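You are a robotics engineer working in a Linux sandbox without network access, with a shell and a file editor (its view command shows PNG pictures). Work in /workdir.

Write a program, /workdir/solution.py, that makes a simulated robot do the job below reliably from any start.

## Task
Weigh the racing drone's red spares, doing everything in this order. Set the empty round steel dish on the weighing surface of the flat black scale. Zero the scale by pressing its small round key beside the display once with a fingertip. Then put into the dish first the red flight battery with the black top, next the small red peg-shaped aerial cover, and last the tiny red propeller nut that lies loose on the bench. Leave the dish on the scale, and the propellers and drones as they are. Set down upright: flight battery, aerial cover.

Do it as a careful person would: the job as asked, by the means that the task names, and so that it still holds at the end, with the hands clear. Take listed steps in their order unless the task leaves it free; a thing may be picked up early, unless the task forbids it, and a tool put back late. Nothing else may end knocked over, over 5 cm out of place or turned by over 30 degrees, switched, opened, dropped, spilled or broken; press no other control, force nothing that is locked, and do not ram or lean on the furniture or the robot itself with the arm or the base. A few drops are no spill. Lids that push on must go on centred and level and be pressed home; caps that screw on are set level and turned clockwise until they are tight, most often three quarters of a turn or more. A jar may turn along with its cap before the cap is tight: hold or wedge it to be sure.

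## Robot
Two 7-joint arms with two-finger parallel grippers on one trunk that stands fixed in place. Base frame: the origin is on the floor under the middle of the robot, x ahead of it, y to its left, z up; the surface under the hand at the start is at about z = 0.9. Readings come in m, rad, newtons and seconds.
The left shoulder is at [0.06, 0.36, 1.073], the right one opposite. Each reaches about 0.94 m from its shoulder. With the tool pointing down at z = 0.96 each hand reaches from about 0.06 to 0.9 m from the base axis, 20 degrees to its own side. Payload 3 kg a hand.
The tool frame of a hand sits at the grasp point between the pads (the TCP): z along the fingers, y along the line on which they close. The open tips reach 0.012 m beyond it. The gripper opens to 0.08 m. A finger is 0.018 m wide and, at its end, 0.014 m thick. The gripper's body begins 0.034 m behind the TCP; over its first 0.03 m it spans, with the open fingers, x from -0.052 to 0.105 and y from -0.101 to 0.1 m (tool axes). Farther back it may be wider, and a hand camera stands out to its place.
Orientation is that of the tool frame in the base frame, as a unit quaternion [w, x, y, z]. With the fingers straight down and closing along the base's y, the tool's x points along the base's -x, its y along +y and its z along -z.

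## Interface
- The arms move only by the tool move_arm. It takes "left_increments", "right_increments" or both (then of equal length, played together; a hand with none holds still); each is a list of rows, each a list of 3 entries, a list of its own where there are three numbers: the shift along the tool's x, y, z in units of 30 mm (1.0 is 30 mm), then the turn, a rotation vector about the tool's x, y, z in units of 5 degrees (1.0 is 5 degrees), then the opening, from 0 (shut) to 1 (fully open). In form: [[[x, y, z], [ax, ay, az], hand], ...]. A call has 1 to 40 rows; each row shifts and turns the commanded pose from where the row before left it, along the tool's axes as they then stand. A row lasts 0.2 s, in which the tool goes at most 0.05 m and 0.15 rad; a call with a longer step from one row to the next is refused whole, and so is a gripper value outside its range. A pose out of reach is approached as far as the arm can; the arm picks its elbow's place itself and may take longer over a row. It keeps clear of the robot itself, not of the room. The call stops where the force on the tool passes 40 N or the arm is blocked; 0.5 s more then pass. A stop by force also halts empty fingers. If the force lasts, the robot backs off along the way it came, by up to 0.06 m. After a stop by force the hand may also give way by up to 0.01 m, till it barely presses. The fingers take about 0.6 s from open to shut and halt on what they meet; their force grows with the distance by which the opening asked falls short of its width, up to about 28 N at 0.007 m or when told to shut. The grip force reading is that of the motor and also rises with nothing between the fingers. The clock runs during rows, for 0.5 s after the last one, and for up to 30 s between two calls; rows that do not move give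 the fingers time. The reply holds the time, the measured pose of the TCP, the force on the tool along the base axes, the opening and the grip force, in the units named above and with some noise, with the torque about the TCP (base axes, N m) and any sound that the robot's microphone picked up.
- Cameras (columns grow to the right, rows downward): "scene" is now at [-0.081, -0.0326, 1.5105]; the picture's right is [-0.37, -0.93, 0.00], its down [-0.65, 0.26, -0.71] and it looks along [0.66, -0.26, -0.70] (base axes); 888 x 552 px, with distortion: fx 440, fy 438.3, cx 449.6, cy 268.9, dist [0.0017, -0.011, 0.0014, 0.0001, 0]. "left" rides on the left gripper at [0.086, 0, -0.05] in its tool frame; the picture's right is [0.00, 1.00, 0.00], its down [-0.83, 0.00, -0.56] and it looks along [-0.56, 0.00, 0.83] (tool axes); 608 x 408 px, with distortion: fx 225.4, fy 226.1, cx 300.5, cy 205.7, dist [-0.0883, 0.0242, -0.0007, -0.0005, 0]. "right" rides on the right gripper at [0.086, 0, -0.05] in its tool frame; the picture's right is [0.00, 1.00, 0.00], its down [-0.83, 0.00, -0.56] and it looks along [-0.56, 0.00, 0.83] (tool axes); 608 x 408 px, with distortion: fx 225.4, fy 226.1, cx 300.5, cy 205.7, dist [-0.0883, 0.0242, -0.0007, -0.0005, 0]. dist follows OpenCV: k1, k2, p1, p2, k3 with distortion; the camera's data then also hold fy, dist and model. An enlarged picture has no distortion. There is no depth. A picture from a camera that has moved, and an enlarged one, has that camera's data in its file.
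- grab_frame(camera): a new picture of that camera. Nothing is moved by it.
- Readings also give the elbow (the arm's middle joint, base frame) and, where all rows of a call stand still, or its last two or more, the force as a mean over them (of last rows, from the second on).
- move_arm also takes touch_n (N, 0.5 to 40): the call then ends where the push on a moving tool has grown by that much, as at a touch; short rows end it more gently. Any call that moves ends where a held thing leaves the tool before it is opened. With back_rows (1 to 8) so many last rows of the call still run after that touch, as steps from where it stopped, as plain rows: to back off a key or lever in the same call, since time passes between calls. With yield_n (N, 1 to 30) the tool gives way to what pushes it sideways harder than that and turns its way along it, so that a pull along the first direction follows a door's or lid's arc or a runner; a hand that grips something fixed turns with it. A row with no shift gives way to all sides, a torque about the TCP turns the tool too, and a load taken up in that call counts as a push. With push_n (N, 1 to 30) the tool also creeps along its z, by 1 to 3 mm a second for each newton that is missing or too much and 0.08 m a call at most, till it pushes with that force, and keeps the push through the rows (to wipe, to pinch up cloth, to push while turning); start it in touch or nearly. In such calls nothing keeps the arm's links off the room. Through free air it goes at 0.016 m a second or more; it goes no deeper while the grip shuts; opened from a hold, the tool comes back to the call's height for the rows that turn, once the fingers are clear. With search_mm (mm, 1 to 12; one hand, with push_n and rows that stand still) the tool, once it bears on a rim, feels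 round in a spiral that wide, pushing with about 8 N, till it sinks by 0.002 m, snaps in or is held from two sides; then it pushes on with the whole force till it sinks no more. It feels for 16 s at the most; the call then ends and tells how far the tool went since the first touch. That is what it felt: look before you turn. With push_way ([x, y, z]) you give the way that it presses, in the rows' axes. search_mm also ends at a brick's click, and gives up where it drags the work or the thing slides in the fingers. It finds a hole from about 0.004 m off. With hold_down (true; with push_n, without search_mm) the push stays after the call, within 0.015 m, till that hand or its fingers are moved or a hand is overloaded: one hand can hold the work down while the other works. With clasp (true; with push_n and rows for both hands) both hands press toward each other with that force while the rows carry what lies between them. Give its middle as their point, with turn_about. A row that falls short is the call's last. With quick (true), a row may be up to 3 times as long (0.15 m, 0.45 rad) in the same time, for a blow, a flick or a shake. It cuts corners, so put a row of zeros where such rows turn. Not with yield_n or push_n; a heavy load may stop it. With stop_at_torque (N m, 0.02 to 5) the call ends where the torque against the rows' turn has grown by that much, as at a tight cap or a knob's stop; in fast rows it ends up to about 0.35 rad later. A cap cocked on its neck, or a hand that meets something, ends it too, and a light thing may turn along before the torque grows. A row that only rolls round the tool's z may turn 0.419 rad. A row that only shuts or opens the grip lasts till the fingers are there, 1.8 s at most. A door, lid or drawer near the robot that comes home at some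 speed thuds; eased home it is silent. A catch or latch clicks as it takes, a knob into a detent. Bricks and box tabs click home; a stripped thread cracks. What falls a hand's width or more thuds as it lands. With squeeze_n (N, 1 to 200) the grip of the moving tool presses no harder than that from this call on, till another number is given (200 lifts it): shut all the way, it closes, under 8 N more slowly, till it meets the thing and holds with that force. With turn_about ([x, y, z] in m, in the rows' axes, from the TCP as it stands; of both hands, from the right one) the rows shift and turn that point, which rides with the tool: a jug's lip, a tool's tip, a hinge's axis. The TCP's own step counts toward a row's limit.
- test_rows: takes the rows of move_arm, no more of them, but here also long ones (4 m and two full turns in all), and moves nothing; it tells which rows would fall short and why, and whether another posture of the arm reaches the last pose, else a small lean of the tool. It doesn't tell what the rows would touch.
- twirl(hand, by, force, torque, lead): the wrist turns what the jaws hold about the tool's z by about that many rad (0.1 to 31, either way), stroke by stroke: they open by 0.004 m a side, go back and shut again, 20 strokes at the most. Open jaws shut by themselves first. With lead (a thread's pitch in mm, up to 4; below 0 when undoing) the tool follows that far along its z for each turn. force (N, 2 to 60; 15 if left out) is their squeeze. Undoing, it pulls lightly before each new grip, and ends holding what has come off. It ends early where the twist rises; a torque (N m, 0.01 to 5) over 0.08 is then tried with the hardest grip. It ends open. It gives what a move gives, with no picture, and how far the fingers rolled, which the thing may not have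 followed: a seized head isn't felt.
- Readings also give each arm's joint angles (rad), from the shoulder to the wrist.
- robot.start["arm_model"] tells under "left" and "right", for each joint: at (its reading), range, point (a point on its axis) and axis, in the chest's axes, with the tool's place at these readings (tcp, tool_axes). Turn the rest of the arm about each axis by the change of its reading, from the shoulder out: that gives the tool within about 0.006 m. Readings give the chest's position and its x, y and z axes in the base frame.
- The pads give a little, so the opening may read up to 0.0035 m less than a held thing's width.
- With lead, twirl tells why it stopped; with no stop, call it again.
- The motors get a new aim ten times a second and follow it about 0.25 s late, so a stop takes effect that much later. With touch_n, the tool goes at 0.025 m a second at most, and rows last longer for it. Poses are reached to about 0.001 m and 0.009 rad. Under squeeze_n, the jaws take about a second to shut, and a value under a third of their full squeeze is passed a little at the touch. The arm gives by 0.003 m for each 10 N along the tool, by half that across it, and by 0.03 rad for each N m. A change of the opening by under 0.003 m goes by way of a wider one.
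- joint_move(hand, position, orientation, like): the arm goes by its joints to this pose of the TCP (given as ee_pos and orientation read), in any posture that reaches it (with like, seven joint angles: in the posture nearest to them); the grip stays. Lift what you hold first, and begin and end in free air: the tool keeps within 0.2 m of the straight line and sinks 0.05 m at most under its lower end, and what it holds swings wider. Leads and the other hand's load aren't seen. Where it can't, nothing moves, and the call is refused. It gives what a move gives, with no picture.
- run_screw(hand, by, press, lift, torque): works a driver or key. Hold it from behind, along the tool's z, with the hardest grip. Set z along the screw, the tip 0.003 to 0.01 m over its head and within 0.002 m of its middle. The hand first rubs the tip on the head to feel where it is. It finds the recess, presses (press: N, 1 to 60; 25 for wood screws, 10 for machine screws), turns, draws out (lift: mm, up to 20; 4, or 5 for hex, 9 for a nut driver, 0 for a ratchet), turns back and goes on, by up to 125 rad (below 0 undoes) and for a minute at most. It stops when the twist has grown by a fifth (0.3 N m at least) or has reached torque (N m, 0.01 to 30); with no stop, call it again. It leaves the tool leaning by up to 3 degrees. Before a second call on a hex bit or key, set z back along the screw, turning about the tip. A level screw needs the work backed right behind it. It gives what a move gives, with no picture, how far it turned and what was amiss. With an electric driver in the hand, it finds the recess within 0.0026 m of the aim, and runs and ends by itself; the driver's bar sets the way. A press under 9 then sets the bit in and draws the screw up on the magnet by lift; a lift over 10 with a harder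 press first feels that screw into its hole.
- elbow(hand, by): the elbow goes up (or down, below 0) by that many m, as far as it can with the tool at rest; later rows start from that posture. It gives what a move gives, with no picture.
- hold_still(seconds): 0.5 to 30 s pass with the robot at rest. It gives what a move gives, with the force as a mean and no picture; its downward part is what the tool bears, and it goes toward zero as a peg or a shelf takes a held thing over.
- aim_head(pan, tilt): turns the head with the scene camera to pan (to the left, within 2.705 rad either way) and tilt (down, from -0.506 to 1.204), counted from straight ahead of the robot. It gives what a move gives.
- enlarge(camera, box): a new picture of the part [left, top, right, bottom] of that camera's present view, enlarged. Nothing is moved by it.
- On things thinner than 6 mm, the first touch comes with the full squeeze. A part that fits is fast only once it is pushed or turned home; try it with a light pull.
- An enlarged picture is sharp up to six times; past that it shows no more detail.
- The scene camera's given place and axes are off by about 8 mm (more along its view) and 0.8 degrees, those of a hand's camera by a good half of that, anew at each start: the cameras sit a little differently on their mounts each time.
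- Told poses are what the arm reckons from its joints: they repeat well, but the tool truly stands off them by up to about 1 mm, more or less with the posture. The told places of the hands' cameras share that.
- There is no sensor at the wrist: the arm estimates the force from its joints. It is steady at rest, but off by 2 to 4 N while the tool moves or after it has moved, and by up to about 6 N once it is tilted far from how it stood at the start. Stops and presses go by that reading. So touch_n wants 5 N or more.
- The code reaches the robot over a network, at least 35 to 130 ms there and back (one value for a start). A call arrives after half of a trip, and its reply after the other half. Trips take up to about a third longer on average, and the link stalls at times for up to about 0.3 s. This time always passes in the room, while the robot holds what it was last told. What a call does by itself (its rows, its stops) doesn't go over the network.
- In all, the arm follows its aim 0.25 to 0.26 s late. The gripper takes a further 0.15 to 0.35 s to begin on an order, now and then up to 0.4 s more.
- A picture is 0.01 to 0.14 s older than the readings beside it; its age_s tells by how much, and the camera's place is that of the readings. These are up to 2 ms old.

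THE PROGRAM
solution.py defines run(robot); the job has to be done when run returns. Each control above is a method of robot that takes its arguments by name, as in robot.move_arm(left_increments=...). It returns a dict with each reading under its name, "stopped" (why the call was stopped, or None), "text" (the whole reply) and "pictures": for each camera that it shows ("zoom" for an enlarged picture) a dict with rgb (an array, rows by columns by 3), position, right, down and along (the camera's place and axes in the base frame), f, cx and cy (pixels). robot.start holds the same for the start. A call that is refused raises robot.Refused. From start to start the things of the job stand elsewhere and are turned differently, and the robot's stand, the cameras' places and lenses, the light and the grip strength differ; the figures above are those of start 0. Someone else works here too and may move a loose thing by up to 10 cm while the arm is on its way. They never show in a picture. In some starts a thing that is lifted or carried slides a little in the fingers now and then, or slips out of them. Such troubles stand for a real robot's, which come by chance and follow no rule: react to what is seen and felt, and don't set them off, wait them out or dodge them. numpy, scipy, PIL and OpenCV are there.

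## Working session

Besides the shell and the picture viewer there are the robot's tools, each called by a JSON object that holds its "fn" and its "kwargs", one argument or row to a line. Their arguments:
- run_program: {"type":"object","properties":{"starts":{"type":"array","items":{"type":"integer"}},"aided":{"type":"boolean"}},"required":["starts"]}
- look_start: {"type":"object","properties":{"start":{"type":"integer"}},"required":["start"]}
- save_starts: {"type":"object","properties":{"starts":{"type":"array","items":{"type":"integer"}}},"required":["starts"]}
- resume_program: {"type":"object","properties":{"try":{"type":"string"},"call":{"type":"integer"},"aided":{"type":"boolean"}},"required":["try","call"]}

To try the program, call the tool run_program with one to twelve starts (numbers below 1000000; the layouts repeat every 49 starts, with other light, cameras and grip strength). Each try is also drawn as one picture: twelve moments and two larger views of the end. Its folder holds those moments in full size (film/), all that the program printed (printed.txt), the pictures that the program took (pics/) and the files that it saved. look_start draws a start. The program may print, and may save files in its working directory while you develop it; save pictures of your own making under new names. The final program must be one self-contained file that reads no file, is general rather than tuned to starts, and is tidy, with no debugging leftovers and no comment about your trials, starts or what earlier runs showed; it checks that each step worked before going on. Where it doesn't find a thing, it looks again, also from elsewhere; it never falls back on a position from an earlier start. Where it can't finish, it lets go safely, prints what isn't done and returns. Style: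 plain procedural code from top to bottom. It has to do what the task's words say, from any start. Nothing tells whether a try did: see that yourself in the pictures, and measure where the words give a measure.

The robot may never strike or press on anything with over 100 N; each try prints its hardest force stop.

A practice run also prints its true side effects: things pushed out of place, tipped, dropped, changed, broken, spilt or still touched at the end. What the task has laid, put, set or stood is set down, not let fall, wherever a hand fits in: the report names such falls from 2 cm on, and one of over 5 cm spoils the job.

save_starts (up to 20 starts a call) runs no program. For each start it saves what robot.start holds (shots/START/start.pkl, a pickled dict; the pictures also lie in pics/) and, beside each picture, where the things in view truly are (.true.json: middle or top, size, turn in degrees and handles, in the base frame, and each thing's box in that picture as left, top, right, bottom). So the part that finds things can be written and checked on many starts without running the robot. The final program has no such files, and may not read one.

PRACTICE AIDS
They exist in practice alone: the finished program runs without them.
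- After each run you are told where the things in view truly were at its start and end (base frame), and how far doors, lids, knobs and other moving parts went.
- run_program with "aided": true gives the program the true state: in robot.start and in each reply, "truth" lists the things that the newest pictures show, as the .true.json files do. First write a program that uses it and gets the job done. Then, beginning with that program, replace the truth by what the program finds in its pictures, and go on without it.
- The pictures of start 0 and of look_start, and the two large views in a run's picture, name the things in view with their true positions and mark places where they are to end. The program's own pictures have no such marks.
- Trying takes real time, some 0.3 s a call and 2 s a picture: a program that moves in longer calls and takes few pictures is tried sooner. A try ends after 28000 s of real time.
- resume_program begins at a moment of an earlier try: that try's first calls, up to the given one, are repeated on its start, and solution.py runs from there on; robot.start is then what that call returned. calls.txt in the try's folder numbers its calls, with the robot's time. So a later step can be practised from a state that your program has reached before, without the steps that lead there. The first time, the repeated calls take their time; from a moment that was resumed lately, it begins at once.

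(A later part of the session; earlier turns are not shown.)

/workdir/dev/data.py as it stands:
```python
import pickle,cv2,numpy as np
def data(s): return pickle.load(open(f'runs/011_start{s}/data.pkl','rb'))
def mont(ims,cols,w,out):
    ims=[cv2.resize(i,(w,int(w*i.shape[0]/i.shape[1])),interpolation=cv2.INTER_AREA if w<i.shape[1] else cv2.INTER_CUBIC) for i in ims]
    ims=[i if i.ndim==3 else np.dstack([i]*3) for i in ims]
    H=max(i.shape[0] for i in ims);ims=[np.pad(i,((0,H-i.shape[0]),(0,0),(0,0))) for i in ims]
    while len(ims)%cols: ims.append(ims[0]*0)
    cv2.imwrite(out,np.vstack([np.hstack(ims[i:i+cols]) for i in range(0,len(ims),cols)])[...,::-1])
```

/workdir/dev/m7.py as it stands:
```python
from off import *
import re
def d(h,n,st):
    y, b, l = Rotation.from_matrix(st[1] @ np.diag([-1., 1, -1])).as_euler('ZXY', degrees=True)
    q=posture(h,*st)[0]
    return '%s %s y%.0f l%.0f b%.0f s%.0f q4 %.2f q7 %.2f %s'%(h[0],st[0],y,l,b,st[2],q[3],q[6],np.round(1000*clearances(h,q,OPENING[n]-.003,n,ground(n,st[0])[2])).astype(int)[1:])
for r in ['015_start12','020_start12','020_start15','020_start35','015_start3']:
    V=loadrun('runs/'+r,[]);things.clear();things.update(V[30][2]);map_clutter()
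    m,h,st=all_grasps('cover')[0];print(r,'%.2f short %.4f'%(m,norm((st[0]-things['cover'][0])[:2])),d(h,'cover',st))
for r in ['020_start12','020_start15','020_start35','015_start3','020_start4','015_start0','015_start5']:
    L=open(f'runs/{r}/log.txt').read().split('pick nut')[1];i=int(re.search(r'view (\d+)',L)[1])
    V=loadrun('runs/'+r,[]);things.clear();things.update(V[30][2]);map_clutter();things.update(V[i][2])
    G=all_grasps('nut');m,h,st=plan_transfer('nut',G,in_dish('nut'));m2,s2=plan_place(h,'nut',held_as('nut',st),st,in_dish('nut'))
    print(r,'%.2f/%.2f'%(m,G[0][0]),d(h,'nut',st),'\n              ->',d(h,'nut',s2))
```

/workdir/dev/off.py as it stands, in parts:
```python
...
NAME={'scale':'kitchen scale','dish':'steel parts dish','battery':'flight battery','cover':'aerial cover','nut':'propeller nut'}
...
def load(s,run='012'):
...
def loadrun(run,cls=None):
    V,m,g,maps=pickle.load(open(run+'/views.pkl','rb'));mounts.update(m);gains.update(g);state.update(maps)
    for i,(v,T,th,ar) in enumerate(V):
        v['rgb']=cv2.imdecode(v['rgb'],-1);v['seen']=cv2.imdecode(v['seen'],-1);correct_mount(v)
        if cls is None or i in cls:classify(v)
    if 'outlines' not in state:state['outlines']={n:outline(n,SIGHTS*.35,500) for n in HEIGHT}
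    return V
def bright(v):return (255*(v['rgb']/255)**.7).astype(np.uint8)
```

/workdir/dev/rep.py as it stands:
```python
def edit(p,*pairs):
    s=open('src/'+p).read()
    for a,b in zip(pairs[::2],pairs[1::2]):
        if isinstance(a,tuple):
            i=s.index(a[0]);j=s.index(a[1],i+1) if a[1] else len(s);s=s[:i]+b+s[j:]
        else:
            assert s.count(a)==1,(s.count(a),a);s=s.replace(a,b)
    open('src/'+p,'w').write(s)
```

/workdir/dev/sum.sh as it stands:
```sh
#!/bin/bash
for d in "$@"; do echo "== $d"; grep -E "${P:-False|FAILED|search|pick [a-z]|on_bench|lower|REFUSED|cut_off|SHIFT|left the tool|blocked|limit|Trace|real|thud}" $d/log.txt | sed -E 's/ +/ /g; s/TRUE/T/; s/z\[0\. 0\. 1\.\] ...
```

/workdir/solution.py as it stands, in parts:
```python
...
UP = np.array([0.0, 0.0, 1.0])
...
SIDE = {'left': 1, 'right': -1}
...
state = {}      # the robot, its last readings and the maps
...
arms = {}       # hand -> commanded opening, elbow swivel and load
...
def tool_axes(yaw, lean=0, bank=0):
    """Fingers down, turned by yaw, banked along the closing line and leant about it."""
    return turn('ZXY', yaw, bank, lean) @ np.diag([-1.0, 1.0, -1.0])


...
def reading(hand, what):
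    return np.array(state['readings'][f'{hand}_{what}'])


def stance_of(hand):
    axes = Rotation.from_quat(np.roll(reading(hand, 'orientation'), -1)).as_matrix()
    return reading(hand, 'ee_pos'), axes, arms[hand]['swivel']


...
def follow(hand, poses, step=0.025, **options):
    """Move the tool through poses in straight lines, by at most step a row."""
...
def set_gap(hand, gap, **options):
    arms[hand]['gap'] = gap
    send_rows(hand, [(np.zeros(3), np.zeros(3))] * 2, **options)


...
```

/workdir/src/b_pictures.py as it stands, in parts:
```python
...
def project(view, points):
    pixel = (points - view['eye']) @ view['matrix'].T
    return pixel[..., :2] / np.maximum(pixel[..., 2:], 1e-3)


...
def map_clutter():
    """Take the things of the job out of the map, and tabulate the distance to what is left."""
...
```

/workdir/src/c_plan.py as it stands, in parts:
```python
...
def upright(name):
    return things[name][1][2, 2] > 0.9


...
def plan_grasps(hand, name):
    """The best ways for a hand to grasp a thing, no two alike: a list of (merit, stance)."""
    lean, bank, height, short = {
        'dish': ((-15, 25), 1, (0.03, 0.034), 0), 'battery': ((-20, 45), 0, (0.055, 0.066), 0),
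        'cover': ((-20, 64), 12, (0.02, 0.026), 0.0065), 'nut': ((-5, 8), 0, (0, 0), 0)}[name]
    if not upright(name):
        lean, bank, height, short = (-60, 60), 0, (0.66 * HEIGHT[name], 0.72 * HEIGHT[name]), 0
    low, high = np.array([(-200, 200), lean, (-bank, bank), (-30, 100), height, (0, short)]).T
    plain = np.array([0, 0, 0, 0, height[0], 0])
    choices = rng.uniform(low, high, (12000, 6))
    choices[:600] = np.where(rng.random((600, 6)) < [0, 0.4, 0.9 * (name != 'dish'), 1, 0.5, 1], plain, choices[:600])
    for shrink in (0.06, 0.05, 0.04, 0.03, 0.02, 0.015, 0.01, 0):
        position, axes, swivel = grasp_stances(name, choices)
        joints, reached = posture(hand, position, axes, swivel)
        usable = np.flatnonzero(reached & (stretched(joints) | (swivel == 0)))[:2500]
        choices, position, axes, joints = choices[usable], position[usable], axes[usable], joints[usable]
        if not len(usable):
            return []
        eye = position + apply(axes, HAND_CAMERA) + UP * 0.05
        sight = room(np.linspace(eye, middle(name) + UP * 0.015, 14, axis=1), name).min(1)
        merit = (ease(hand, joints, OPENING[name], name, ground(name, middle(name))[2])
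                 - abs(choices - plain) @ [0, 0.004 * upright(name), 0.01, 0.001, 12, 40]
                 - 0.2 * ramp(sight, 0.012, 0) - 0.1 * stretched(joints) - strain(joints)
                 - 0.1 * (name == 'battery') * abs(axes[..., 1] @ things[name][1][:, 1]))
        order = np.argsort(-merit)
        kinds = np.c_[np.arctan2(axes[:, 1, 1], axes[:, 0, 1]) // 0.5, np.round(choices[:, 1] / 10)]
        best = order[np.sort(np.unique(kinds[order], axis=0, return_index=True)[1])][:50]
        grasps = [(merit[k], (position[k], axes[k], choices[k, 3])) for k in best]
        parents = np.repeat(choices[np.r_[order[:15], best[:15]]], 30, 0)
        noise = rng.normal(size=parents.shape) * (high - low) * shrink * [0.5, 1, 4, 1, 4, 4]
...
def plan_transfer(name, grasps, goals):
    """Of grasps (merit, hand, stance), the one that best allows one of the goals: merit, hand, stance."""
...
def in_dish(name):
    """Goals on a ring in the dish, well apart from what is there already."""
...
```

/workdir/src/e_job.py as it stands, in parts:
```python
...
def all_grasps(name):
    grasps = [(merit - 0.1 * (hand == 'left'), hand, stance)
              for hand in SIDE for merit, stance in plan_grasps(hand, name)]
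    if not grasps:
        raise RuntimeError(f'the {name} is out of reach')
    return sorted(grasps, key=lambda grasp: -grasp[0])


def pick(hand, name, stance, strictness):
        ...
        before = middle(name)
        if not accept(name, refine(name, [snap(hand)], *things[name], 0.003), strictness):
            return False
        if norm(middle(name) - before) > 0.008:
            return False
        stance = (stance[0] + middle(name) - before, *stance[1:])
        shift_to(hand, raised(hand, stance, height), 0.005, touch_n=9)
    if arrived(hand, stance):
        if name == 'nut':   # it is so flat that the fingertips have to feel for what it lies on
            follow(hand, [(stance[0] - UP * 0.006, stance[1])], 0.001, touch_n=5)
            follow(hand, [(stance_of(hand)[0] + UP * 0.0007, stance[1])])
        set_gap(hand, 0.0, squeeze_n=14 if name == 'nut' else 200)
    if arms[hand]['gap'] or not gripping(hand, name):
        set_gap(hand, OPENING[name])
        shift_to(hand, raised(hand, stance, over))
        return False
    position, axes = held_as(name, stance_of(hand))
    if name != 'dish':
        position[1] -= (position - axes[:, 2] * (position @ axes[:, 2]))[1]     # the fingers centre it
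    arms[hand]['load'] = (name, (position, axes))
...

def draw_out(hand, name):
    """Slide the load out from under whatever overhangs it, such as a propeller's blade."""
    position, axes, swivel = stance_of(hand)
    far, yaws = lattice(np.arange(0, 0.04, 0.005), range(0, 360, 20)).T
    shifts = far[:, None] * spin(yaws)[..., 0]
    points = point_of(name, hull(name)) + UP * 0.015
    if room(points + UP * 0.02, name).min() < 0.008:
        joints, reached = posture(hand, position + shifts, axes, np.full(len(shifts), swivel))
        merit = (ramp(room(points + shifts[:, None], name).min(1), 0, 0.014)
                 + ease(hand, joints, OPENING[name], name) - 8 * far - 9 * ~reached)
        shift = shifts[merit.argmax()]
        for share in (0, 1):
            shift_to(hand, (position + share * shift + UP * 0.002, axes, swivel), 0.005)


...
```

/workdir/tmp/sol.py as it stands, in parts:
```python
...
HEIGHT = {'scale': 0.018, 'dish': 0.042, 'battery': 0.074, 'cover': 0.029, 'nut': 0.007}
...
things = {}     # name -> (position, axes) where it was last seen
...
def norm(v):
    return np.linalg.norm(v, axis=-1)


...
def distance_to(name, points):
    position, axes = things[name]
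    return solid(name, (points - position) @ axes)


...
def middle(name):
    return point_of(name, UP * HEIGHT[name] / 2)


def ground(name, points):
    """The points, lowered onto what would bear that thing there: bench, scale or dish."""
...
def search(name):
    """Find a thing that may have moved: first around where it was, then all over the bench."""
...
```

View /workdir/runs/026_start35/film.png

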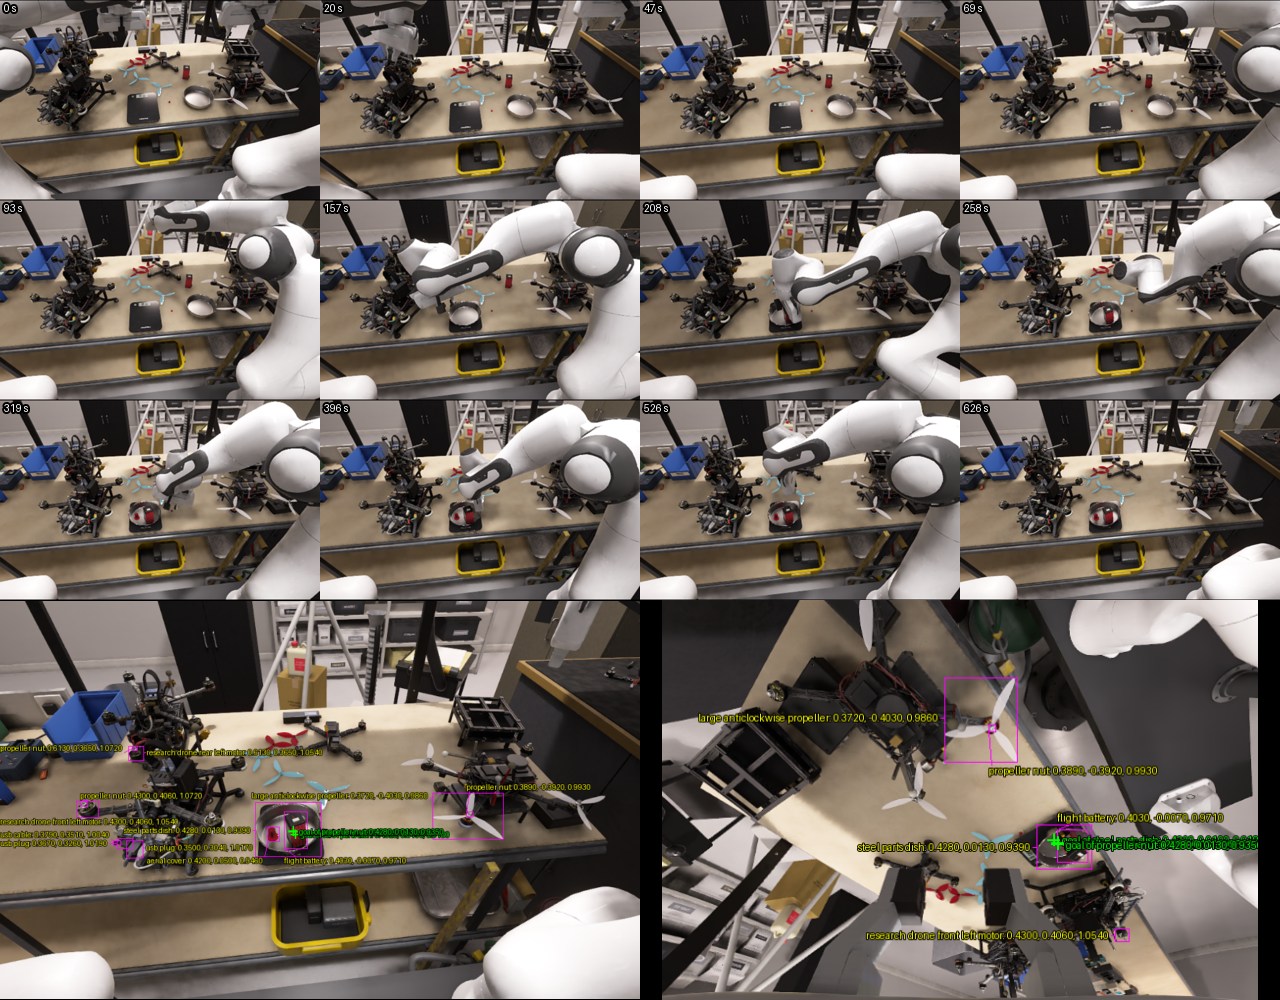

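```bash
cd /workdir && P='HELD|SHIFT' dev/sum.sh runs/026_start* | sed 's/ yaw [-0-9.]*//; s/ foot.*//' | paste - - | cut -c1-190; cat > dev/m8.py <<'E'
from off import *
V=loadrun(sys.argv[1],[]);last={}
for i,(v,T,th,ar) in enumerate(V):
    for n,t in T.items():
        if n not in NAME.values() and not n.startswith('usb') and 'centre' in t:
            if n in last and norm(np.subtract(last[n][1],t['centre']))>.004:print(n,last[n],i,t['centre'])
            if n not in last or last[n][1]!=t['centre']:last[n]=(i,t['centre'])
E
python dev/m8.py runs/026_start35 | grep -i "research"| head; P='False|FAILED|search|pick [a-z]|route|blocked|limit' dev/sum.sh runs/026_start35 | awk '$1<310' | cut -c1-120
```

```text
== runs/026_start1	 149 HELD dish [0.383 0.061 0.964] T [0.38, 0.061, 0.964] tilt 1
 202 HELD battery [0.366 0.034 0.994] T [0.365, 0.035, 0.997] tilt 0	 264 HELD cover [0.416 0.075 0.972] T [0.416, 0.076, 0.971] tilt 8
 303 HELD nut [0.377 0.1 0.961] T [0.378, 0.098, 0.962] tilt 2	== runs/026_start12
 242 HELD cover [ 0.691 -0.08 0.94 ] T [0.689, -0.081, 0.939] tilt 0	 274 SHIFT steel parts dish [0.47, -0.22, 0.921] [0.466, -0.223, 0.922] 1
 283 HELD dish [0.434 0.06 0.964] T [0.433, 0.058, 0.963] tilt 2	 337 HELD battery [0.408 0.036 0.995] T [0.408, 0.036, 0.997] tilt 0
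 384 HELD cover [0.464 0.041 0.972] T [0.463, 0.043, 0.972] tilt 0	 421 HELD nut [0.438 0.092 0.961] T [0.437, 0.094, 0.962] tilt 3
== runs/026_start23	 153 HELD dish [0.333 0.01 0.963] T [0.331, 0.009, 0.961] tilt 2
 206 HELD battery [ 0.315 -0.014 0.995] T [0.317, -0.017, 0.998] tilt 0	 254 HELD cover [0.324 0.048 0.971] T [0.323, 0.049, 0.971] tilt 0
 300 HELD nut [0.366 0.025 0.96 ] T [0.367, 0.026, 0.961] tilt 1	== runs/026_start25
 226 HELD cover [ 0.692 -0.094 0.94 ] T [0.693, -0.095, 0.939] tilt 3	 253 SHIFT steel parts dish [0.47, -0.22, 0.921] [0.541, -0.229, 0.921] 0
 301 HELD dish [0.435 0.059 0.964] T [0.433, 0.06, 0.963] tilt 2	 356 HELD battery [0.408 0.043 0.993] T [0.405, 0.046, 0.995] tilt 1
 404 HELD cover [0.46 0.041 0.973] T [0.46, 0.041, 0.973] tilt 0	 440 HELD nut [0.439 0.101 0.96 ] T [0.44, 0.103, 0.96] tilt 0
== runs/026_start35	 140 SHIFT steel parts dish [0.47, -0.27, 0.921] [0.466, -0.266, 0.921] 0
 148 HELD dish [0.435 0.011 0.963] T [0.43, 0.01, 0.962] tilt 1	 204 HELD battery [ 0.405 -0.008 0.996] T [0.405, -0.011, 0.998] tilt 0
 235 SHIFT aerial cover [0.927, -0.026, 0.914] [0.928, -0.03, 0.915] 4	 249 HELD cover [ 0.572 -0.224 0.94 ] T [0.57, -0.225, 0.94] tilt 12
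 296 HELD cover [0.422 0.047 0.972] T [0.422, 0.047, 0.972] tilt 0	== runs/026_start8
 144 SHIFT steel parts dish [0.42, -0.27, 0.921] [0.417, -0.267, 0.921] 0	 152 HELD dish [0.385 0.011 0.962] T [0.381, 0.009, 0.959] tilt 3
 208 HELD battery [ 0.362 -0.015 0.994] T [0.36, -0.018, 0.996] tilt 0	 257 HELD cover [0.352 0.036 0.971] T [0.351, 0.034, 0.972] tilt 1
 293 HELD nut [0.417 0.013 0.96 ] T [0.418, 0.013, 0.961] tilt 3	
research drone rear right motor (0, [0.521, 0.152, 1.054]) 46 [0.555, 0.119, 1.054]
research drone front right motor (2, [0.35, 0.233, 1.054]) 46 [0.369, 0.15, 1.054]
research drone (2, [0.498, 0.307, 1.032]) 46 [0.491, 0.262, 1.032]
research drone front left motor (0, [0.48, 0.462, 1.054]) 61 [0.43, 0.406, 1.054]
 98 cut_off -> False [0.07 0.08]
 98 pick dish r [0.4944, -0.2042, 0.93] y-18 l-0 b-17 s0 [185 263 226 162 151 114 34 10]
 98 route -> None level 1.329 corners 2 [180 260 238 130 91 60 51 73]
 143 route -> dish level 0.950 corners 2 [185 263 233 113 72 49 33 29]
 158 route -> None level 1.029 corners 2 [186 267 247 153 101 75 37 49]
 165 route -> None level 1.038 corners 2 [186 267 237 140 90 55 18 25]
 176 route -> None level 0.993 corners 2 [186 267 237 142 91 56 24 26]
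 181 pick battery r [0.6684, -0.2524, 0.955] y81 l0 b0 s0 [183 222 162 133 122 88 33 43]
 181 route -> None level 1.037 corners 2 [184 239 169 162 138 95 68 59]
 197 route -> battery level 1.035 corners 2 [182 247 178 173 194 142 92 66]
 214 pick cover r [0.9237, -0.027, 0.9255] y-160 l50 b8 s13 [131 72 40 19 34 32 10 5]
 214 route -> None level 1.067 corners 2 [144 117 99 83 80 90 62 46]
 237 route -> cover level 1.006 corners 2 [146 124 107 84 83 89 48 18]
 258 accept -> cover False 0.46 [ 0.57 -0.23 0.91] z[ 0.9 0.4 -0.2] yaw -157 T [0.569, -0.226, 0.914] yaw -151.0 tilt 0 
 258 search cover
 258 route -> None level 1.010 corners 2 [183 260 230 147 164 97 72 50]
 263 route -> None level 1.020 corners 2 [183 260 213 173 166 145 73 53]
 270 route -> None level 1.020 corners 2 [184 249 181 175 180 126 54 45]
 274 pick cover r [0.5708, -0.2261, 0.92] y76 l16 b0 s0 [184 255 194 114 118 78 18 6]
 274 route -> None level 1.020 corners 2 [184 250 182 177 178 126 54 39]
 289 route -> cover level 1.048 corners 2 [185 263 221 190 138 91 48 27]
 306 pick nut r [0.479, -0.1259, 0.9141] y-27 l8 b0 s0 [185 264 230 175 98 56 14 6]
 306 route -> None level 1.032 corners 2 [183 260 251 183 136 83 49 7]
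```

```bash
cd /workdir && cat > dev/m8.py <<'E'
import pickle,sys,numpy as np,os
for r in sys.argv[1:]:
    if not os.path.exists(r+'/views.pkl'):continue
    V=pickle.load(open(r+'/views.pkl','rb'))[0];seen={}
    for i,(v,T,th,ar) in enumerate(V):
        for n,t in T.items():
            if 'centre' in t:
                L=seen.setdefault(n,[])
                if not any(np.linalg.norm(np.subtract(c,t['centre']))<.012 for _,c in L):L.append((i,t['centre']))
    out=[(n,L) for n,L in seen.items() if len(L)>1 and not any(k in n for k in('usb','propeller nut','steel parts','flight batt','aerial cover','dish','motor'))]
    print(r[5:],len(seen),*['%s %s'%(n,[(i,np.round(np.subtract(c,L[0][1])[:2],2).tolist()) for i,c in L[1:]]) for n,L in out])
E
python dev/m8.py runs/015* runs/020* runs/026* | cut -c1-330
```

```text
015_start0 30 medium anticlockwise propeller [(13, [-0.1, -0.07])]
015_start10 31 medium anticlockwise propeller [(13, [0.1, 0.07])]
015_start12 30 research drone [(30, [0.42, 0.09])] medium anticlockwise propeller [(15, [0.1, 0.07])]
015_start3 31 large clockwise propeller [(4, [-0.2, -0.27])] research drone [(42, [0.42, 0.09])] medium anticlockwise propeller [(14, [0.1, 0.07])]
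015_start4 31 medium anticlockwise propeller [(10, [0.1, 0.07])] large anticlockwise propeller [(39, [0.04, 0.01]), (52, [-0.01, -0.02])] survey drone [(39, [-0.0, -0.01])]
015_start5 31 medium anticlockwise propeller [(10, [0.1, 0.07])]
020_start12 30 research drone [(102, [0.53, 0.06]), (106, [0.54, -0.07])] medium anticlockwise propeller [(15, [0.1, 0.07])]
020_start15 31 research drone [(30, [0.41, 0.08])] medium anticlockwise propeller [(15, [0.1, 0.07])]
020_start35 29 medium anticlockwise propeller [(14, [0.1, 0.07])]
020_start4 31 large clockwise propeller [(45, [0.01, 0.0])] medium anticlockwise propeller [(10, [0.1, 0.07])] large anticlockwise propeller [(45, [0.02, -0.0])] survey drone [(45, [0.02, 0.0])]
026_start1 31 research drone [(46, [0.42, 0.09])] medium anticlockwise propeller [(11, [0.1, 0.07])]
026_start12 31 large clockwise propeller [(34, [-0.2, -0.27])] research drone [(34, [0.42, 0.09])] medium anticlockwise propeller [(15, [0.1, 0.07])]
026_start23 30 medium anticlockwise propeller [(13, [-0.1, -0.07])]
026_start25 31 research drone [(34, [0.42, 0.09])] medium anticlockwise propeller [(15, [0.1, 0.07])]
026_start35 29 research drone [(46, [-0.01, -0.04])] medium anticlockwise propeller [(14, [0.1, 0.07])]
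026_start8 29 medium anticlockwise propeller [(30, [-0.1, -0.07])]
```

```bash
cd /workdir && grep -A22 -m1 "pick battery" runs/020_start4/log.txt | grep -vE "SHIFT prop|travel -> ok" | sed -E 's/ +/ /g; s/\(the readings.*//' | cut -c1-150 | head -16;  grep -A40 -m1 "pick cover" runs/026_start35/log.txt | grep -vE "SHIFT prop|travel -> ok" | sed -E 's/ +/ /g; s/\(the readings.*//' | cut -c1-150 | head -14; python - <<'E'
import pickle
for r,k in(('020_start4','survey drone'),('026_start35','research drone')):
    V=pickle.load(open(f'runs/{r}/views.pkl','rb'))[0];last={}
    for i,(v,T,th,ar) in enumerate(V):
        for n,t in T.items():
            if n.startswith(k) and last.get(n)!=t['centre']:last[n]=t['centre'];print(i,n,t['centre'],t.get('yaw'))
E
```

```text
 181 pick battery r [0.5342, -0.2597, 0.966] y-23 l8 b0 s0 [128 227 191 132 112 57 3 2]
 181 route -> None level 1.037 corners 2 [127 226 199 190 135 84 50 63]
 189 #121 m r [0.5341, -0.2607, 1.0616] y-23 l8 b-0 s0 sw34 q4 2.17 gap 0.0541 F [-0.7, 1.0, -0.8] 
 190 snap -> view 37 right
 190 accept -> battery True 0.73 [ 0.534 -0.259 0.937] z[0. 0. 1.] yaw 69 TRUE [0.535, -0.259, 0.939] yaw 69.0 tilt 0 foot 0.9
 193 #124 m r [0.5338, -0.2589, 1.0107] y-23 l8 b-0 s0 sw33 q4 2.24 gap 0.0541 F [-0.5, -0.8, 0.0] 
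 194 snap -> view 38 right
 194 accept -> battery True 0.74 [ 0.533 -0.26 0.937] z[0. 0. 1.] yaw 66 TRUE [0.535, -0.259, 0.939] yaw 69.0 tilt 0 foot 0.9
 197 #127 m r [0.5339, -0.26, 0.9663] y-23 l8 b-0 s0 sw32 q4 2.28 gap 0.0541 F [-0.6, 0.1, 0.6] 
 199 #128 m r [0.5337, -0.2598, 0.966] y-23 l8 b-0 s0 sw32 q4 2.28 gap 0.039 F [-0.7, 0.2, 0.5] 
 201 #129 m r [0.5337, -0.2597, 0.986] y-23 l8 b-0 s0 sw32 q4 2.26 gap 0.0383 F [-0.8, -0.1, -1.9] 
 201 pick -> True
 201 put in_dish
 201 route -> battery level 1.070 corners 2 [126 226 203 195 187 150 80 68]
 203 #130 m r [0.531, -0.2547, 1.0703] y-22 l8 b-0 s0 sw35 q4 2.16 gap 0.0 F [-0.2, 0.1, 0.6] stopped in row 7 (right hand): the held thing left the t
 203 travel -> FAILED r [0.3164, 0.0355, 1.023] y16 l8 b-0 s0
 214 pick cover r [0.9237, -0.027, 0.9255] y-160 l50 b8 s13 [131 72 40 19 34 32 10 5]
 214 route -> None level 1.067 corners 2 [144 117 99 83 80 90 62 46]
 216 #152 m r [0.4049, -0.0082, 1.0667] y109 l-0 b-0 s0 sw-41 q4 2.22 gap 0.0381 F [0.6, 0.4, -1.5] 
 219 #153 j r [0.498, 0.0215, 1.0745] y120 l-2 b-8 s0 sw-0 q4 2.06 gap 0.0381 F [0.0, 0.2, -2.0] 
 220 #154 j r [0.5927, 0.0355, 1.0759] y132 l2 b-15 s0 sw2 q4 1.86 gap 0.0381 F [-0.9, -1.1, -1.2] 
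 222 #155 j r [0.6844, 0.0371, 1.0707] y146 l11 b-21 s1 sw3 q4 1.65 gap 0.0381 F [-1.3, 0.2, -1.7] 
 223 #156 j r [0.7665, 0.0263, 1.0604] y162 l23 b-22 s3 sw5 q4 1.46 gap 0.0381 F [-1.3, 0.0, -0.6] 
 224 #157 j r [0.8355, 0.0099, 1.0475] y177 l37 b-17 s5 sw6 q4 1.26 gap 0.0381 F [-2.5, 1.5, -0.2] 
 225 #158 j r [0.8881, -0.0092, 1.0301] y-170 l47 b-6 s7 sw9 q4 1.06 gap 0.0381 F [-1.3, 1.4, -0.6] 
 227 #159 j r [0.9239, -0.027, 1.0084] y-161 l56 b8 s10 sw13 q4 0.86 gap 0.0381 F [-2.1, 2.2, 0.4] 
 228 #160 m r [0.9239, -0.026, 1.0096] y-161 l56 b8 s13 sw13 q4 0.85 gap 0.0381 F [-2.3, 1.1, 0.1] 
 229 snap -> view 46 right
 229 accept -> cover True 0.85 [ 0.928 -0.027 0.914] z[0. 0. 1.] yaw 0 TRUE [0.927, -0.026, 0.914] yaw -90.0 tilt 0 foot 0.9
 232 #163 m r [0.9247, -0.0286, 0.9575] y-160 l52 b8 s13 sw12 q4 0.77 gap 0.0381 F [-1.8, 1.9, 0.4] 
0 survey drone front left motor [0.499, -0.325, 0.976] None
16 survey drone front right motor [0.289, -0.342, 0.976] None
16 survey drone [0.411, -0.478, 1.004] -90.0
45 survey drone front left motor [0.511, -0.325, 0.96] None
45 survey drone front right motor [0.328, -0.333, 1.02] None
45 survey drone [0.432, -0.478, 1.01] -89.0
53 survey drone front left motor [0.496, -0.328, 0.976] None
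54 survey drone front right motor [0.287, -0.35, 0.976] None
0 research drone rear right motor [0.521, 0.152, 1.054] None
0 research drone front left motor [0.48, 0.462, 1.054] None
2 research drone front right motor [0.35, 0.233, 1.054] None
2 research drone [0.498, 0.307, 1.032] -90.0
7 research drone rear left motor [0.645, 0.372, 1.054] None
46 research drone rear right motor [0.555, 0.119, 1.054] None
46 research drone front right motor [0.369, 0.15, 1.054] None
46 research drone [0.491, 0.262, 1.032] -74.0
61 research drone front left motor [0.43, 0.406, 1.054] None
```

```bash
cd /workdir && grep -A2 "pick cover r \[0.57" runs/026_start35/log.txt | cut -c1-100 | tail -1; cat > dev/x_nut3.py <<'E'

def run(robot):
    state.update(robot=robot, readings=robot.start)
    arms.update({hand: {'gap': 0.03, 'swivel': 0.0, 'drift': 0.0, 'load': None, 'parked': True} for hand in SIDE})
    h='right';P={'aerial cover':np.array([.569,-.226,.914]),'propeller nut':np.array([.477,-.126,.903])}
    def see(n,p):
        T=[t for t in robot.grab_frame(camera=h)['truth'] if t['name']==n and norm(t['centre']-p)<.08]
        if not T:return p,-1
        return np.array(T[0]['centre']),T[0]['tilt']
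    for n,kind,gap,sq in CASES:
        R=tool_axes(-40,8);p=P[n]
        follow(h,[(stance_of(h)[0]*[1,1,0]+UP*1.0,stance_of(h)[1]),(p*[1,1,0]+UP*1.0,R),(p*[1,1,0]+UP*.96,R)]);p,y=see(n,p)
        if 'nut' in n:
            q=p*[1,1,0]+UP*.917;follow(h,[(q,R)]);follow(h,[(q-UP*.009,R)],.001,touch_n=5)
        else:follow(h,[(p*[1,1,0]+UP*.935,R)],.01)
        set_gap(h,gap,squeeze_n=sq);q=stance_of(h)[0];out='F%.0f'%reading(h,'gripper_force')
        follow(h,[(q+UP*.012,R)],.008);q[:2]=(.47,-.15) if 'nut' in n else (.55,-.21)
        for k in range(5):
            if k and kind=='slow':follow(h,[(q+UP*.012+[0,-.04*(i%2),0],R) for i in range(1,3)],.004)
            if k and kind=='wig':follow(h,[(q+UP*(.008+.012*(i%2)),tool_axes(-40+12*(i%3-1),8)) for i in range(19)],.018)
            c,t=see(n,q);s=stance_of(h);out+=' %d/%.0f%s%d'%(reading(h,'finger_gap')*1e4,reading(h,'gripper_force'),str(np.round((c-s[0])@s[1]*1e3).astype(int)[[0,2]]),t)
            if reading(h,'finger_gap')<gap+.002:break
        print(n[-5:],kind,gap,sq,out)
        follow(h,[(q+UP*.001,R)],.004);set_gap(h,.03);P[n]=c
E
cat src/[a-y]_*.py dev/x_nut3.py > solution.py; echo "N='propeller nut';CASES=[('aerial cover','wig',0,14),('aerial cover','wig',0,200)]+[(N,'wig',0,14),(N,'slow',0,14),(N,'wig',.005,200),(N,'wig',0,200),(N,'slow',0,200)]*2" >> solution.py
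```

```text
  280    #198 m r [0.5703, -0.226, 1.0016] y76 l17 b-0 s0 sw1 q4 2.11 gap 0.0379 F [1.6, -0.3, -0.4]
```

{"fn": "resume_program", "kwargs": {
  "try": "runs/026_start35",
  "call": 198,
  "aided": true
}}

```text
start 35: the program ran to its end; ended at 653 s after 186 calls; force stops 0; side effects: none; picture: runs/027_start35/film.png
truly, at the start (base frame, m): steel parts dish middle [0.47, -0.27, 0.921], turned -90.0 degrees; kitchen scale pan top [0.432, 0.01, 0.918], turned 90.0 degrees; kitchen scale tare button middle [0.524, 0.059, 0.919], slid to -0.0 (shut 0.0, open 0.002); flight battery middle [0.665, -0.256, 0.939], turned 167.0 degrees; dish top [0.47, -0.27, 0.914], turned -90.0 degrees; aerial cover middle [0.927, -0.026, 0.914], turned -90.0 degrees; propeller nut middle [0.477, -0.126, 0.903], turned -90.0 degrees; propeller nut middle [0.521, 0.152, 1.072], turned -90.0 degrees; research drone rear right motor middle [0.521, 0.152, 1.054], turned to -0.0 degrees (shut 0.0, open 360.0); propeller nut middle [0.599, -0.375, 0.993], turned -90.0 degrees; large clockwise propeller middle [0.617, -0.383, 0.986], turned -22.0 degrees; propeller nut middle [0.755, 0.252, 1.07], turned -90.0 degrees; survey drone front left motor middle [0.599, -0.375, 0.976], turned to 0.0 degrees (shut 0.0, open 360.0); second research drone front right motor middle [0.755, 0.252, 1.052], turned to -0.0 degrees (shut 0.0, open 360.0); propeller nut middle [0.389, -0.392, 0.993], turned -90.0 degrees; large anticlockwise propeller middle [0.372, -0.403, 0.986], turned -150.0 degrees
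truly, at the end (base frame, m): steel parts dish middle [0.43, 0.01, 0.939], turned -70.0 degrees; kitchen scale tare button middle [0.524, 0.059, 0.919], slid to -0.0 (shut 0.0, open 0.002); flight battery middle [0.405, -0.01, 0.971], turned -163.0 degrees; aerial cover middle [0.548, -0.209, 0.914], turned -154.0 degrees; propeller nut middle [0.47, -0.151, 0.905], turned -124.0 degrees; medium clockwise propeller middle [0.606, -0.084, 0.904], turned 44.0 degrees; kitchen scale middle [0.45, 0.01, 0.909], turned 90.0 degrees; survey drone front right motor middle [0.389, -0.392, 0.976], turned to 0.0 degrees (shut 0.0, open 360.0); propeller nut middle [0.43, 0.406, 1.072], turned -74.0 degrees; survey drone front left motor middle [0.599, -0.375, 0.976], turned to 0.0 degrees (shut 0.0, open 360.0); large anticlockwise propeller middle [0.372, -0.403, 0.986], turned -150.0 degrees; propeller nut middle [0.389, -0.392, 0.993], turned -90.0 degrees; large clockwise propeller middle [0.617, -0.383, 0.986], turned -22.0 degrees; far racing drone front right motor middle [0.737, -0.209, 0.919], turned to -0.0 degrees (shut 0.0, open 360.0); propeller nut middle [0.737, -0.209, 0.936], turned -90.0 degrees; research drone front left motor middle [0.43, 0.406, 1.054], turned to -0.0 degrees (shut 0.0, open 360.0)
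truly, parts that move: kitchen scale tare button slides from 0 (shut) to 2 (open) mm: -0 at the start, -0 to 1.5 on the way, -0 at the end; research drone rear right motor turns from 0 (shut) to 360 (open) degrees: -0 at the start, -0.8 to -0 on the way, -0.8 at the end; survey drone front left motor turns from 0 (shut) to 360 (open) degrees: 0 at the start, 0 to 0 on the way, 0 at the end; second research drone front right motor turns from 0 (shut) to 360 (open) degrees: -0 at the start, -0 to -0 on the way, -0 at the end; research drone front left motor turns from 0 (shut) to 360 (open) degrees: -0 at the start, -0 to -0 on the way, -0 at the end; survey drone front right motor turns from 0 (shut) to 360 (open) degrees: 0 at the start, 0 to 0 on the way, 0 at the end; research drone front right motor turns from 0 (shut) to 360 (open) degrees: -0 at the start, -0 to -0 on the way, 0 at the end; research drone rear left motor turns from 0 (shut) to 360 (open) degrees: -0 at the start, -0 to -0 on the way, -0 at the end
cover wig 0 14 F12 153/12[-2 20]1 0/32[-4 30]0
cover wig 0 200 F41 145/41[-4 20]1 0/32[-3 39]0
r nut wig 0 14 F25 92/24[ 0 10]5 1/0[-4 29]0
r nut slow 0 14 F25 92/24[0 9]10 92/24[-1 10]10 92/24[-1 10]10 92/24[-1  9]10 92/24[-1  9]10
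r nut wig 0.005 200 F21 92/21[-1 10]4 92/22[ 0 10]4 92/21[-1 10]3 92/22[-1 10]4 92/21[-1 10]4
r nut wig 0 200 F41 89/41[-2 10]2 89/41[-2 10]4 0/29[-3 18]0
r nut slow 0 200 F41 89/42[-1 10]5 89/41[-2 10]5 89/41[-2 10]5 89/41[-1  9]5 89/41[-1 10]5
r nut wig 0 14 F25 92/25[-2  9]2 92/24[-2 10]2 0/31[-6 20]99
r nut slow 0 14 F21 103/21[-2  8]99 103/21[-1  9]99 103/21[-1  9]99 103/21[-1  8]99 103/21[-1  9]99
r nut wig 0.005 200 F22 106/23[-2  8]99 106/23[-2  9]99 106/23[-2  9]99 106/22[-1  9]99 106/22[-2  9]99
r nut wig 0 200 F41 103/41[-1  9]98 103/41[-1  9]97 0/32[13 21]99
r nut slow 0 200 F41 100/41[-2  8]100 100/41[-2  8]100 100/42[-2  8]100 100/41[-2  8]100 100/42[-2  8]100
```

```bash
cd /workdir && grep -A7 -m1 "pick nut r \[0.5083" runs/026_start35/log.txt | grep -E "snap|#" | cut -c1-70; grep -B4 -m1 "pick nut r \[0.5083" runs/026_start35/log.txt | grep -E "snap|#" | cut -c1-70; cat > dev/d4.py <<'E'
from off import *
import re
L=open('runs/026_start35/log.txt').read().split('pick nut r [0.5083')[1];i=int(re.search(r'view (\d+)',L)[1]);ids=[i-4,i-3,i-2,i-1,i,i+1]
V=loadrun('runs/026_start35',ids);T=V[i][1];print(T['kitchen scale'],V[i][2]['scale'][0],T['steel parts dish'])
ims=[]
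for k in ids:
    v=V[k][0];u=project(v,np.array(T['propeller nut']['centre']))
    ims.append(cv2.resize(cv2.getRectSubPix(bright(v),(110,110),tuple(map(float,u))),None,fx=2,fy=2,interpolation=2))
cv2.imwrite('tmp/a.png',np.hstack(ims)[...,::-1])
E
python dev/d4.py
```

```text
  392    #261 m r [0.5084, -0.0652, 0.9831] y89 l8 b0 s0 sw-1 q4 2.15 
  393 snap -> view 72 right
  396    #264 m r [0.5074, -0.0642, 0.9411] y89 l8 b0 s0 sw0 q4 2.18 g
  397 snap -> view 73 right
  385 snap -> view 70 right
  385 snap -> view 71 scene
{'name': 'kitchen scale', 'centre': [0.45, 0.01, 0.909], 'size': [0.15, 0.19, 0.018], 'yaw': 90.0, 'tilt': 0, 'foot_top_z': [0.9, 0.918]} [0.454 0.011 0.9  ] {'name': 'steel parts dish', 'centre': [0.43, 0.01, 0.939], 'size': [0.15, 0.146, 0.042], 'yaw': -70.0, 'tilt': 0, 'foot_top_z': [0.918, 0.96]}
```

View /workdir/tmp/a.png

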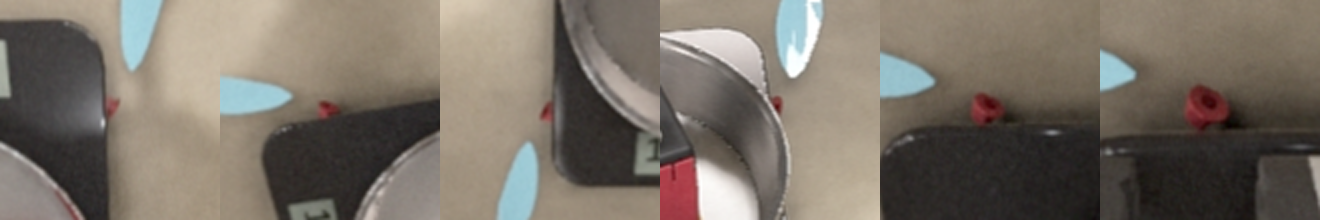

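```bash
cd /workdir && cat > tmp/e.py <<'E'
import sys;sys.path.insert(0,'dev')
from rep import edit
edit('c_plan.py',
("    lean, bank, height, short = {","    plain = np.array"),
'''    lean, bank, height, short = {
        'dish': ((-15, 25), 1, (0.03, 0.034), (0, 0)),
        'battery': ((-20, 45), 0, (0.055, 0.066), (0, 0)),
        'cover': ((-20, 64), 12, (0.02, 0.026), (0, 0.0065)),
        'nut': ((-30, 30), 0, (0, 0), (-0.022, 0.022))}[name]
    if not upright(name):
        lean, bank, height, short = (-60, 60), 0, (0.66 * HEIGHT[name], 0.72 * HEIGHT[name]), (0, 0)
    low, high = np.array([(-200, 200), lean, (-bank, bank), (-30, 100), height, short]).T
''',
"[0, 0.004 * upright(name), 0.01, 0.001, 12, 40]","[0, 0.01 if name == 'nut' else 0.004 * upright(name), 0.01, 0.001, 12, 50]")
edit('e_job.py',
("        if name == 'nut':   # it is","        set_gap(hand, 0.0, sq"),
'''        if name == 'nut':
            feel_down(hand)
''',
"def draw_out(",
'''def feel_down(hand):
    """Lower the fingertips onto what the flat nut lies on, and slide them around it.

    Where it has rolled under the edge of the scale or the dish, this eases that a little aside.
    """
    position, axes, _ = stance_of(hand)
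    follow(hand, [(position - UP * 0.006, axes)], 0.001, touch_n=5)
    position = stance_of(hand)[0] + UP * 0.0003
    way = (middle('nut') - position) * [1, 1, 0]
    way *= max(1 - 0.003 / norm(way), 0)
    follow(hand, [(position, axes), (position + way, axes)], 0.002)
    if distance_to('scale', middle('nut')) < 0.02:
        for name in things.keys() - {'nut'}:
            if middle(name)[2] > middle('nut')[2]:
                things[name] = (things[name][0] + 0.7 * way, things[name][1])


def draw_out(''')
E
python tmp/e.py; python dev/m7.py | sed -E 's/ +/ /g; s/s0 q4 [0-9.]* q7 [-0-9.]*//' | tail -14 | paste - - | cut -c1-200; cat > dev/m9.py <<'E'
exec(open('dev/m7.py').read().split('for r in')[0])
V=loadrun('runs/026_start35',[]);things.update(V[34][2]);map_clutter();things.update(V[72][2])
for p in [(.507,-.064),(.47,-.064),(.43,-.064),(.41,-.066),(.43,-.075),(.43,-.09),(.49,-.04),(.475,-.04),(.46,-.03),(.44,.01),(.435,-.02)]:
    things['nut']=(ground('nut',np.r_[p,0]),np.eye(3))
    G=all_grasps('nut');m,h,st=plan_transfer('nut',G,in_dish('nut'));g=G[0]
    print(things['nut'][0],'%.2f/%.2f'%(m,G[0][0]),d(g[1],'nut',g[2]))
E
python dev/m9.py | sed -E 's/ +/ /g; s/s0 q4 [0-9.]* q7 [-0-9.]*//'
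```

```text
020_start12 0.52/0.95 r [ 0.478 -0.078 0.915] y138 l-16 b-0  [263 212 168 98 58 22 6] 	 -> r [0.469 0.077 0.947] y-132 l-16 b-0  [272 230 126 53 44 10 4]
020_start15 0.68/1.00 l [ 0.478 -0.075 0.915] y-55 l16 b0  [196 151 164 103 64 19 6] 	 -> l [0.465 0.038 0.947] y-40 l16 b0  [199 155 160 143 46 10 5]
020_start35 0.66/1.00 r [ 0.479 -0.126 0.915] y129 l-20 b0  [267 229 167 123 68 24 6] 	 -> r [0.464 0.035 0.947] y-141 l-20 b0  [280 244 111 40 31 14 4]
015_start3 0.80/1.00 r [ 0.476 -0.027 0.915] y-50 l19 b0  [248 184 162 105 67 20 6] 	 -> r [0.468 0.097 0.947] y-20 l19 b0  [260 192 163 125 53 13 5]
020_start4 0.70/1.00 r [ 0.376 -0.075 0.915] y-39 l15 b0  [197 193 167 101 62 19 6] 	 -> r [0.37 0.062 0.947] y-9 l15 b0  [218 211 160 101 55 10 4]
015_start0 0.64/1.00 r [ 0.378 -0.124 0.915] y-28 l22 b0  [155 150 174 102 65 24 6] 	 -> r [0.373 0.014 0.947] y2 l22 b0  [172 158 130 90 58 11 4]
015_start5 0.62/1.00 r [ 0.377 -0.076 0.915] y-26 l18 b0  [152 141 172 99 60 16 6] 	 -> r [0.372 0.06 0.947] y-11 l18 b0  [169 159 151 105 49 11 4]
[ 0.507 -0.064 0.9 ] -1.29/-1.26 r [ 0.508 -0.08 0.914] y92 l-7 b0  [266 227 109 93 47 3 1]
[ 0.47 -0.064 0.9 ] -0.69/-0.30 r [ 0.47 -0.082 0.915] y91 l-20 b0  [263 242 171 90 46 14 6]
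[ 0.43 -0.064 0.9 ] -0.73/-0.30 r [ 0.43 -0.082 0.915] y90 l-21 b-0  [261 254 168 88 44 14 6]
[ 0.41 -0.066 0.9 ] -0.67/-0.18 r [ 0.41 -0.082 0.915] y90 l-21 b0  [260 259 168 89 44 14 6]
[ 0.43 -0.075 0.9 ] 0.01/0.43 r [ 0.43 -0.082 0.915] y90 l-21 b0  [261 254 168 88 44 14 6]
[ 0.43 -0.09 0.9 ] 0.58/0.83 r [ 0.43 -0.09 0.915] y89 l-17 b0  [261 255 112 91 46 14 6]
[ 0.49 -0.04 0.918] 0.24/0.36 r [ 0.495 -0.044 0.934] y139 l-30 b0  [268 211 178 99 55 14 6]
[ 0.475 -0.04 0.918] -0.58/-0.33 r [ 0.486 -0.053 0.934] y131 l-30 b0  [266 218 193 99 56 14 6]
[ 0.46 -0.03 0.932] -0.07/-0.07 r [ 0.455 -0.023 0.947] y-54 l15 b-0  [264 242 196 168 43 8 3]
[0.44 0.01 0.932] -0.41/-0.04 r [0.449 0.011 0.948] y4 l23 b0  [272 231 137 89 54 12 5]
[ 0.435 -0.02 0.932] -1.15/-1.10 r [ 0.441 -0.022 0.948] y163 l-30 b0  [268 224 161 103 51 3 -1]
```

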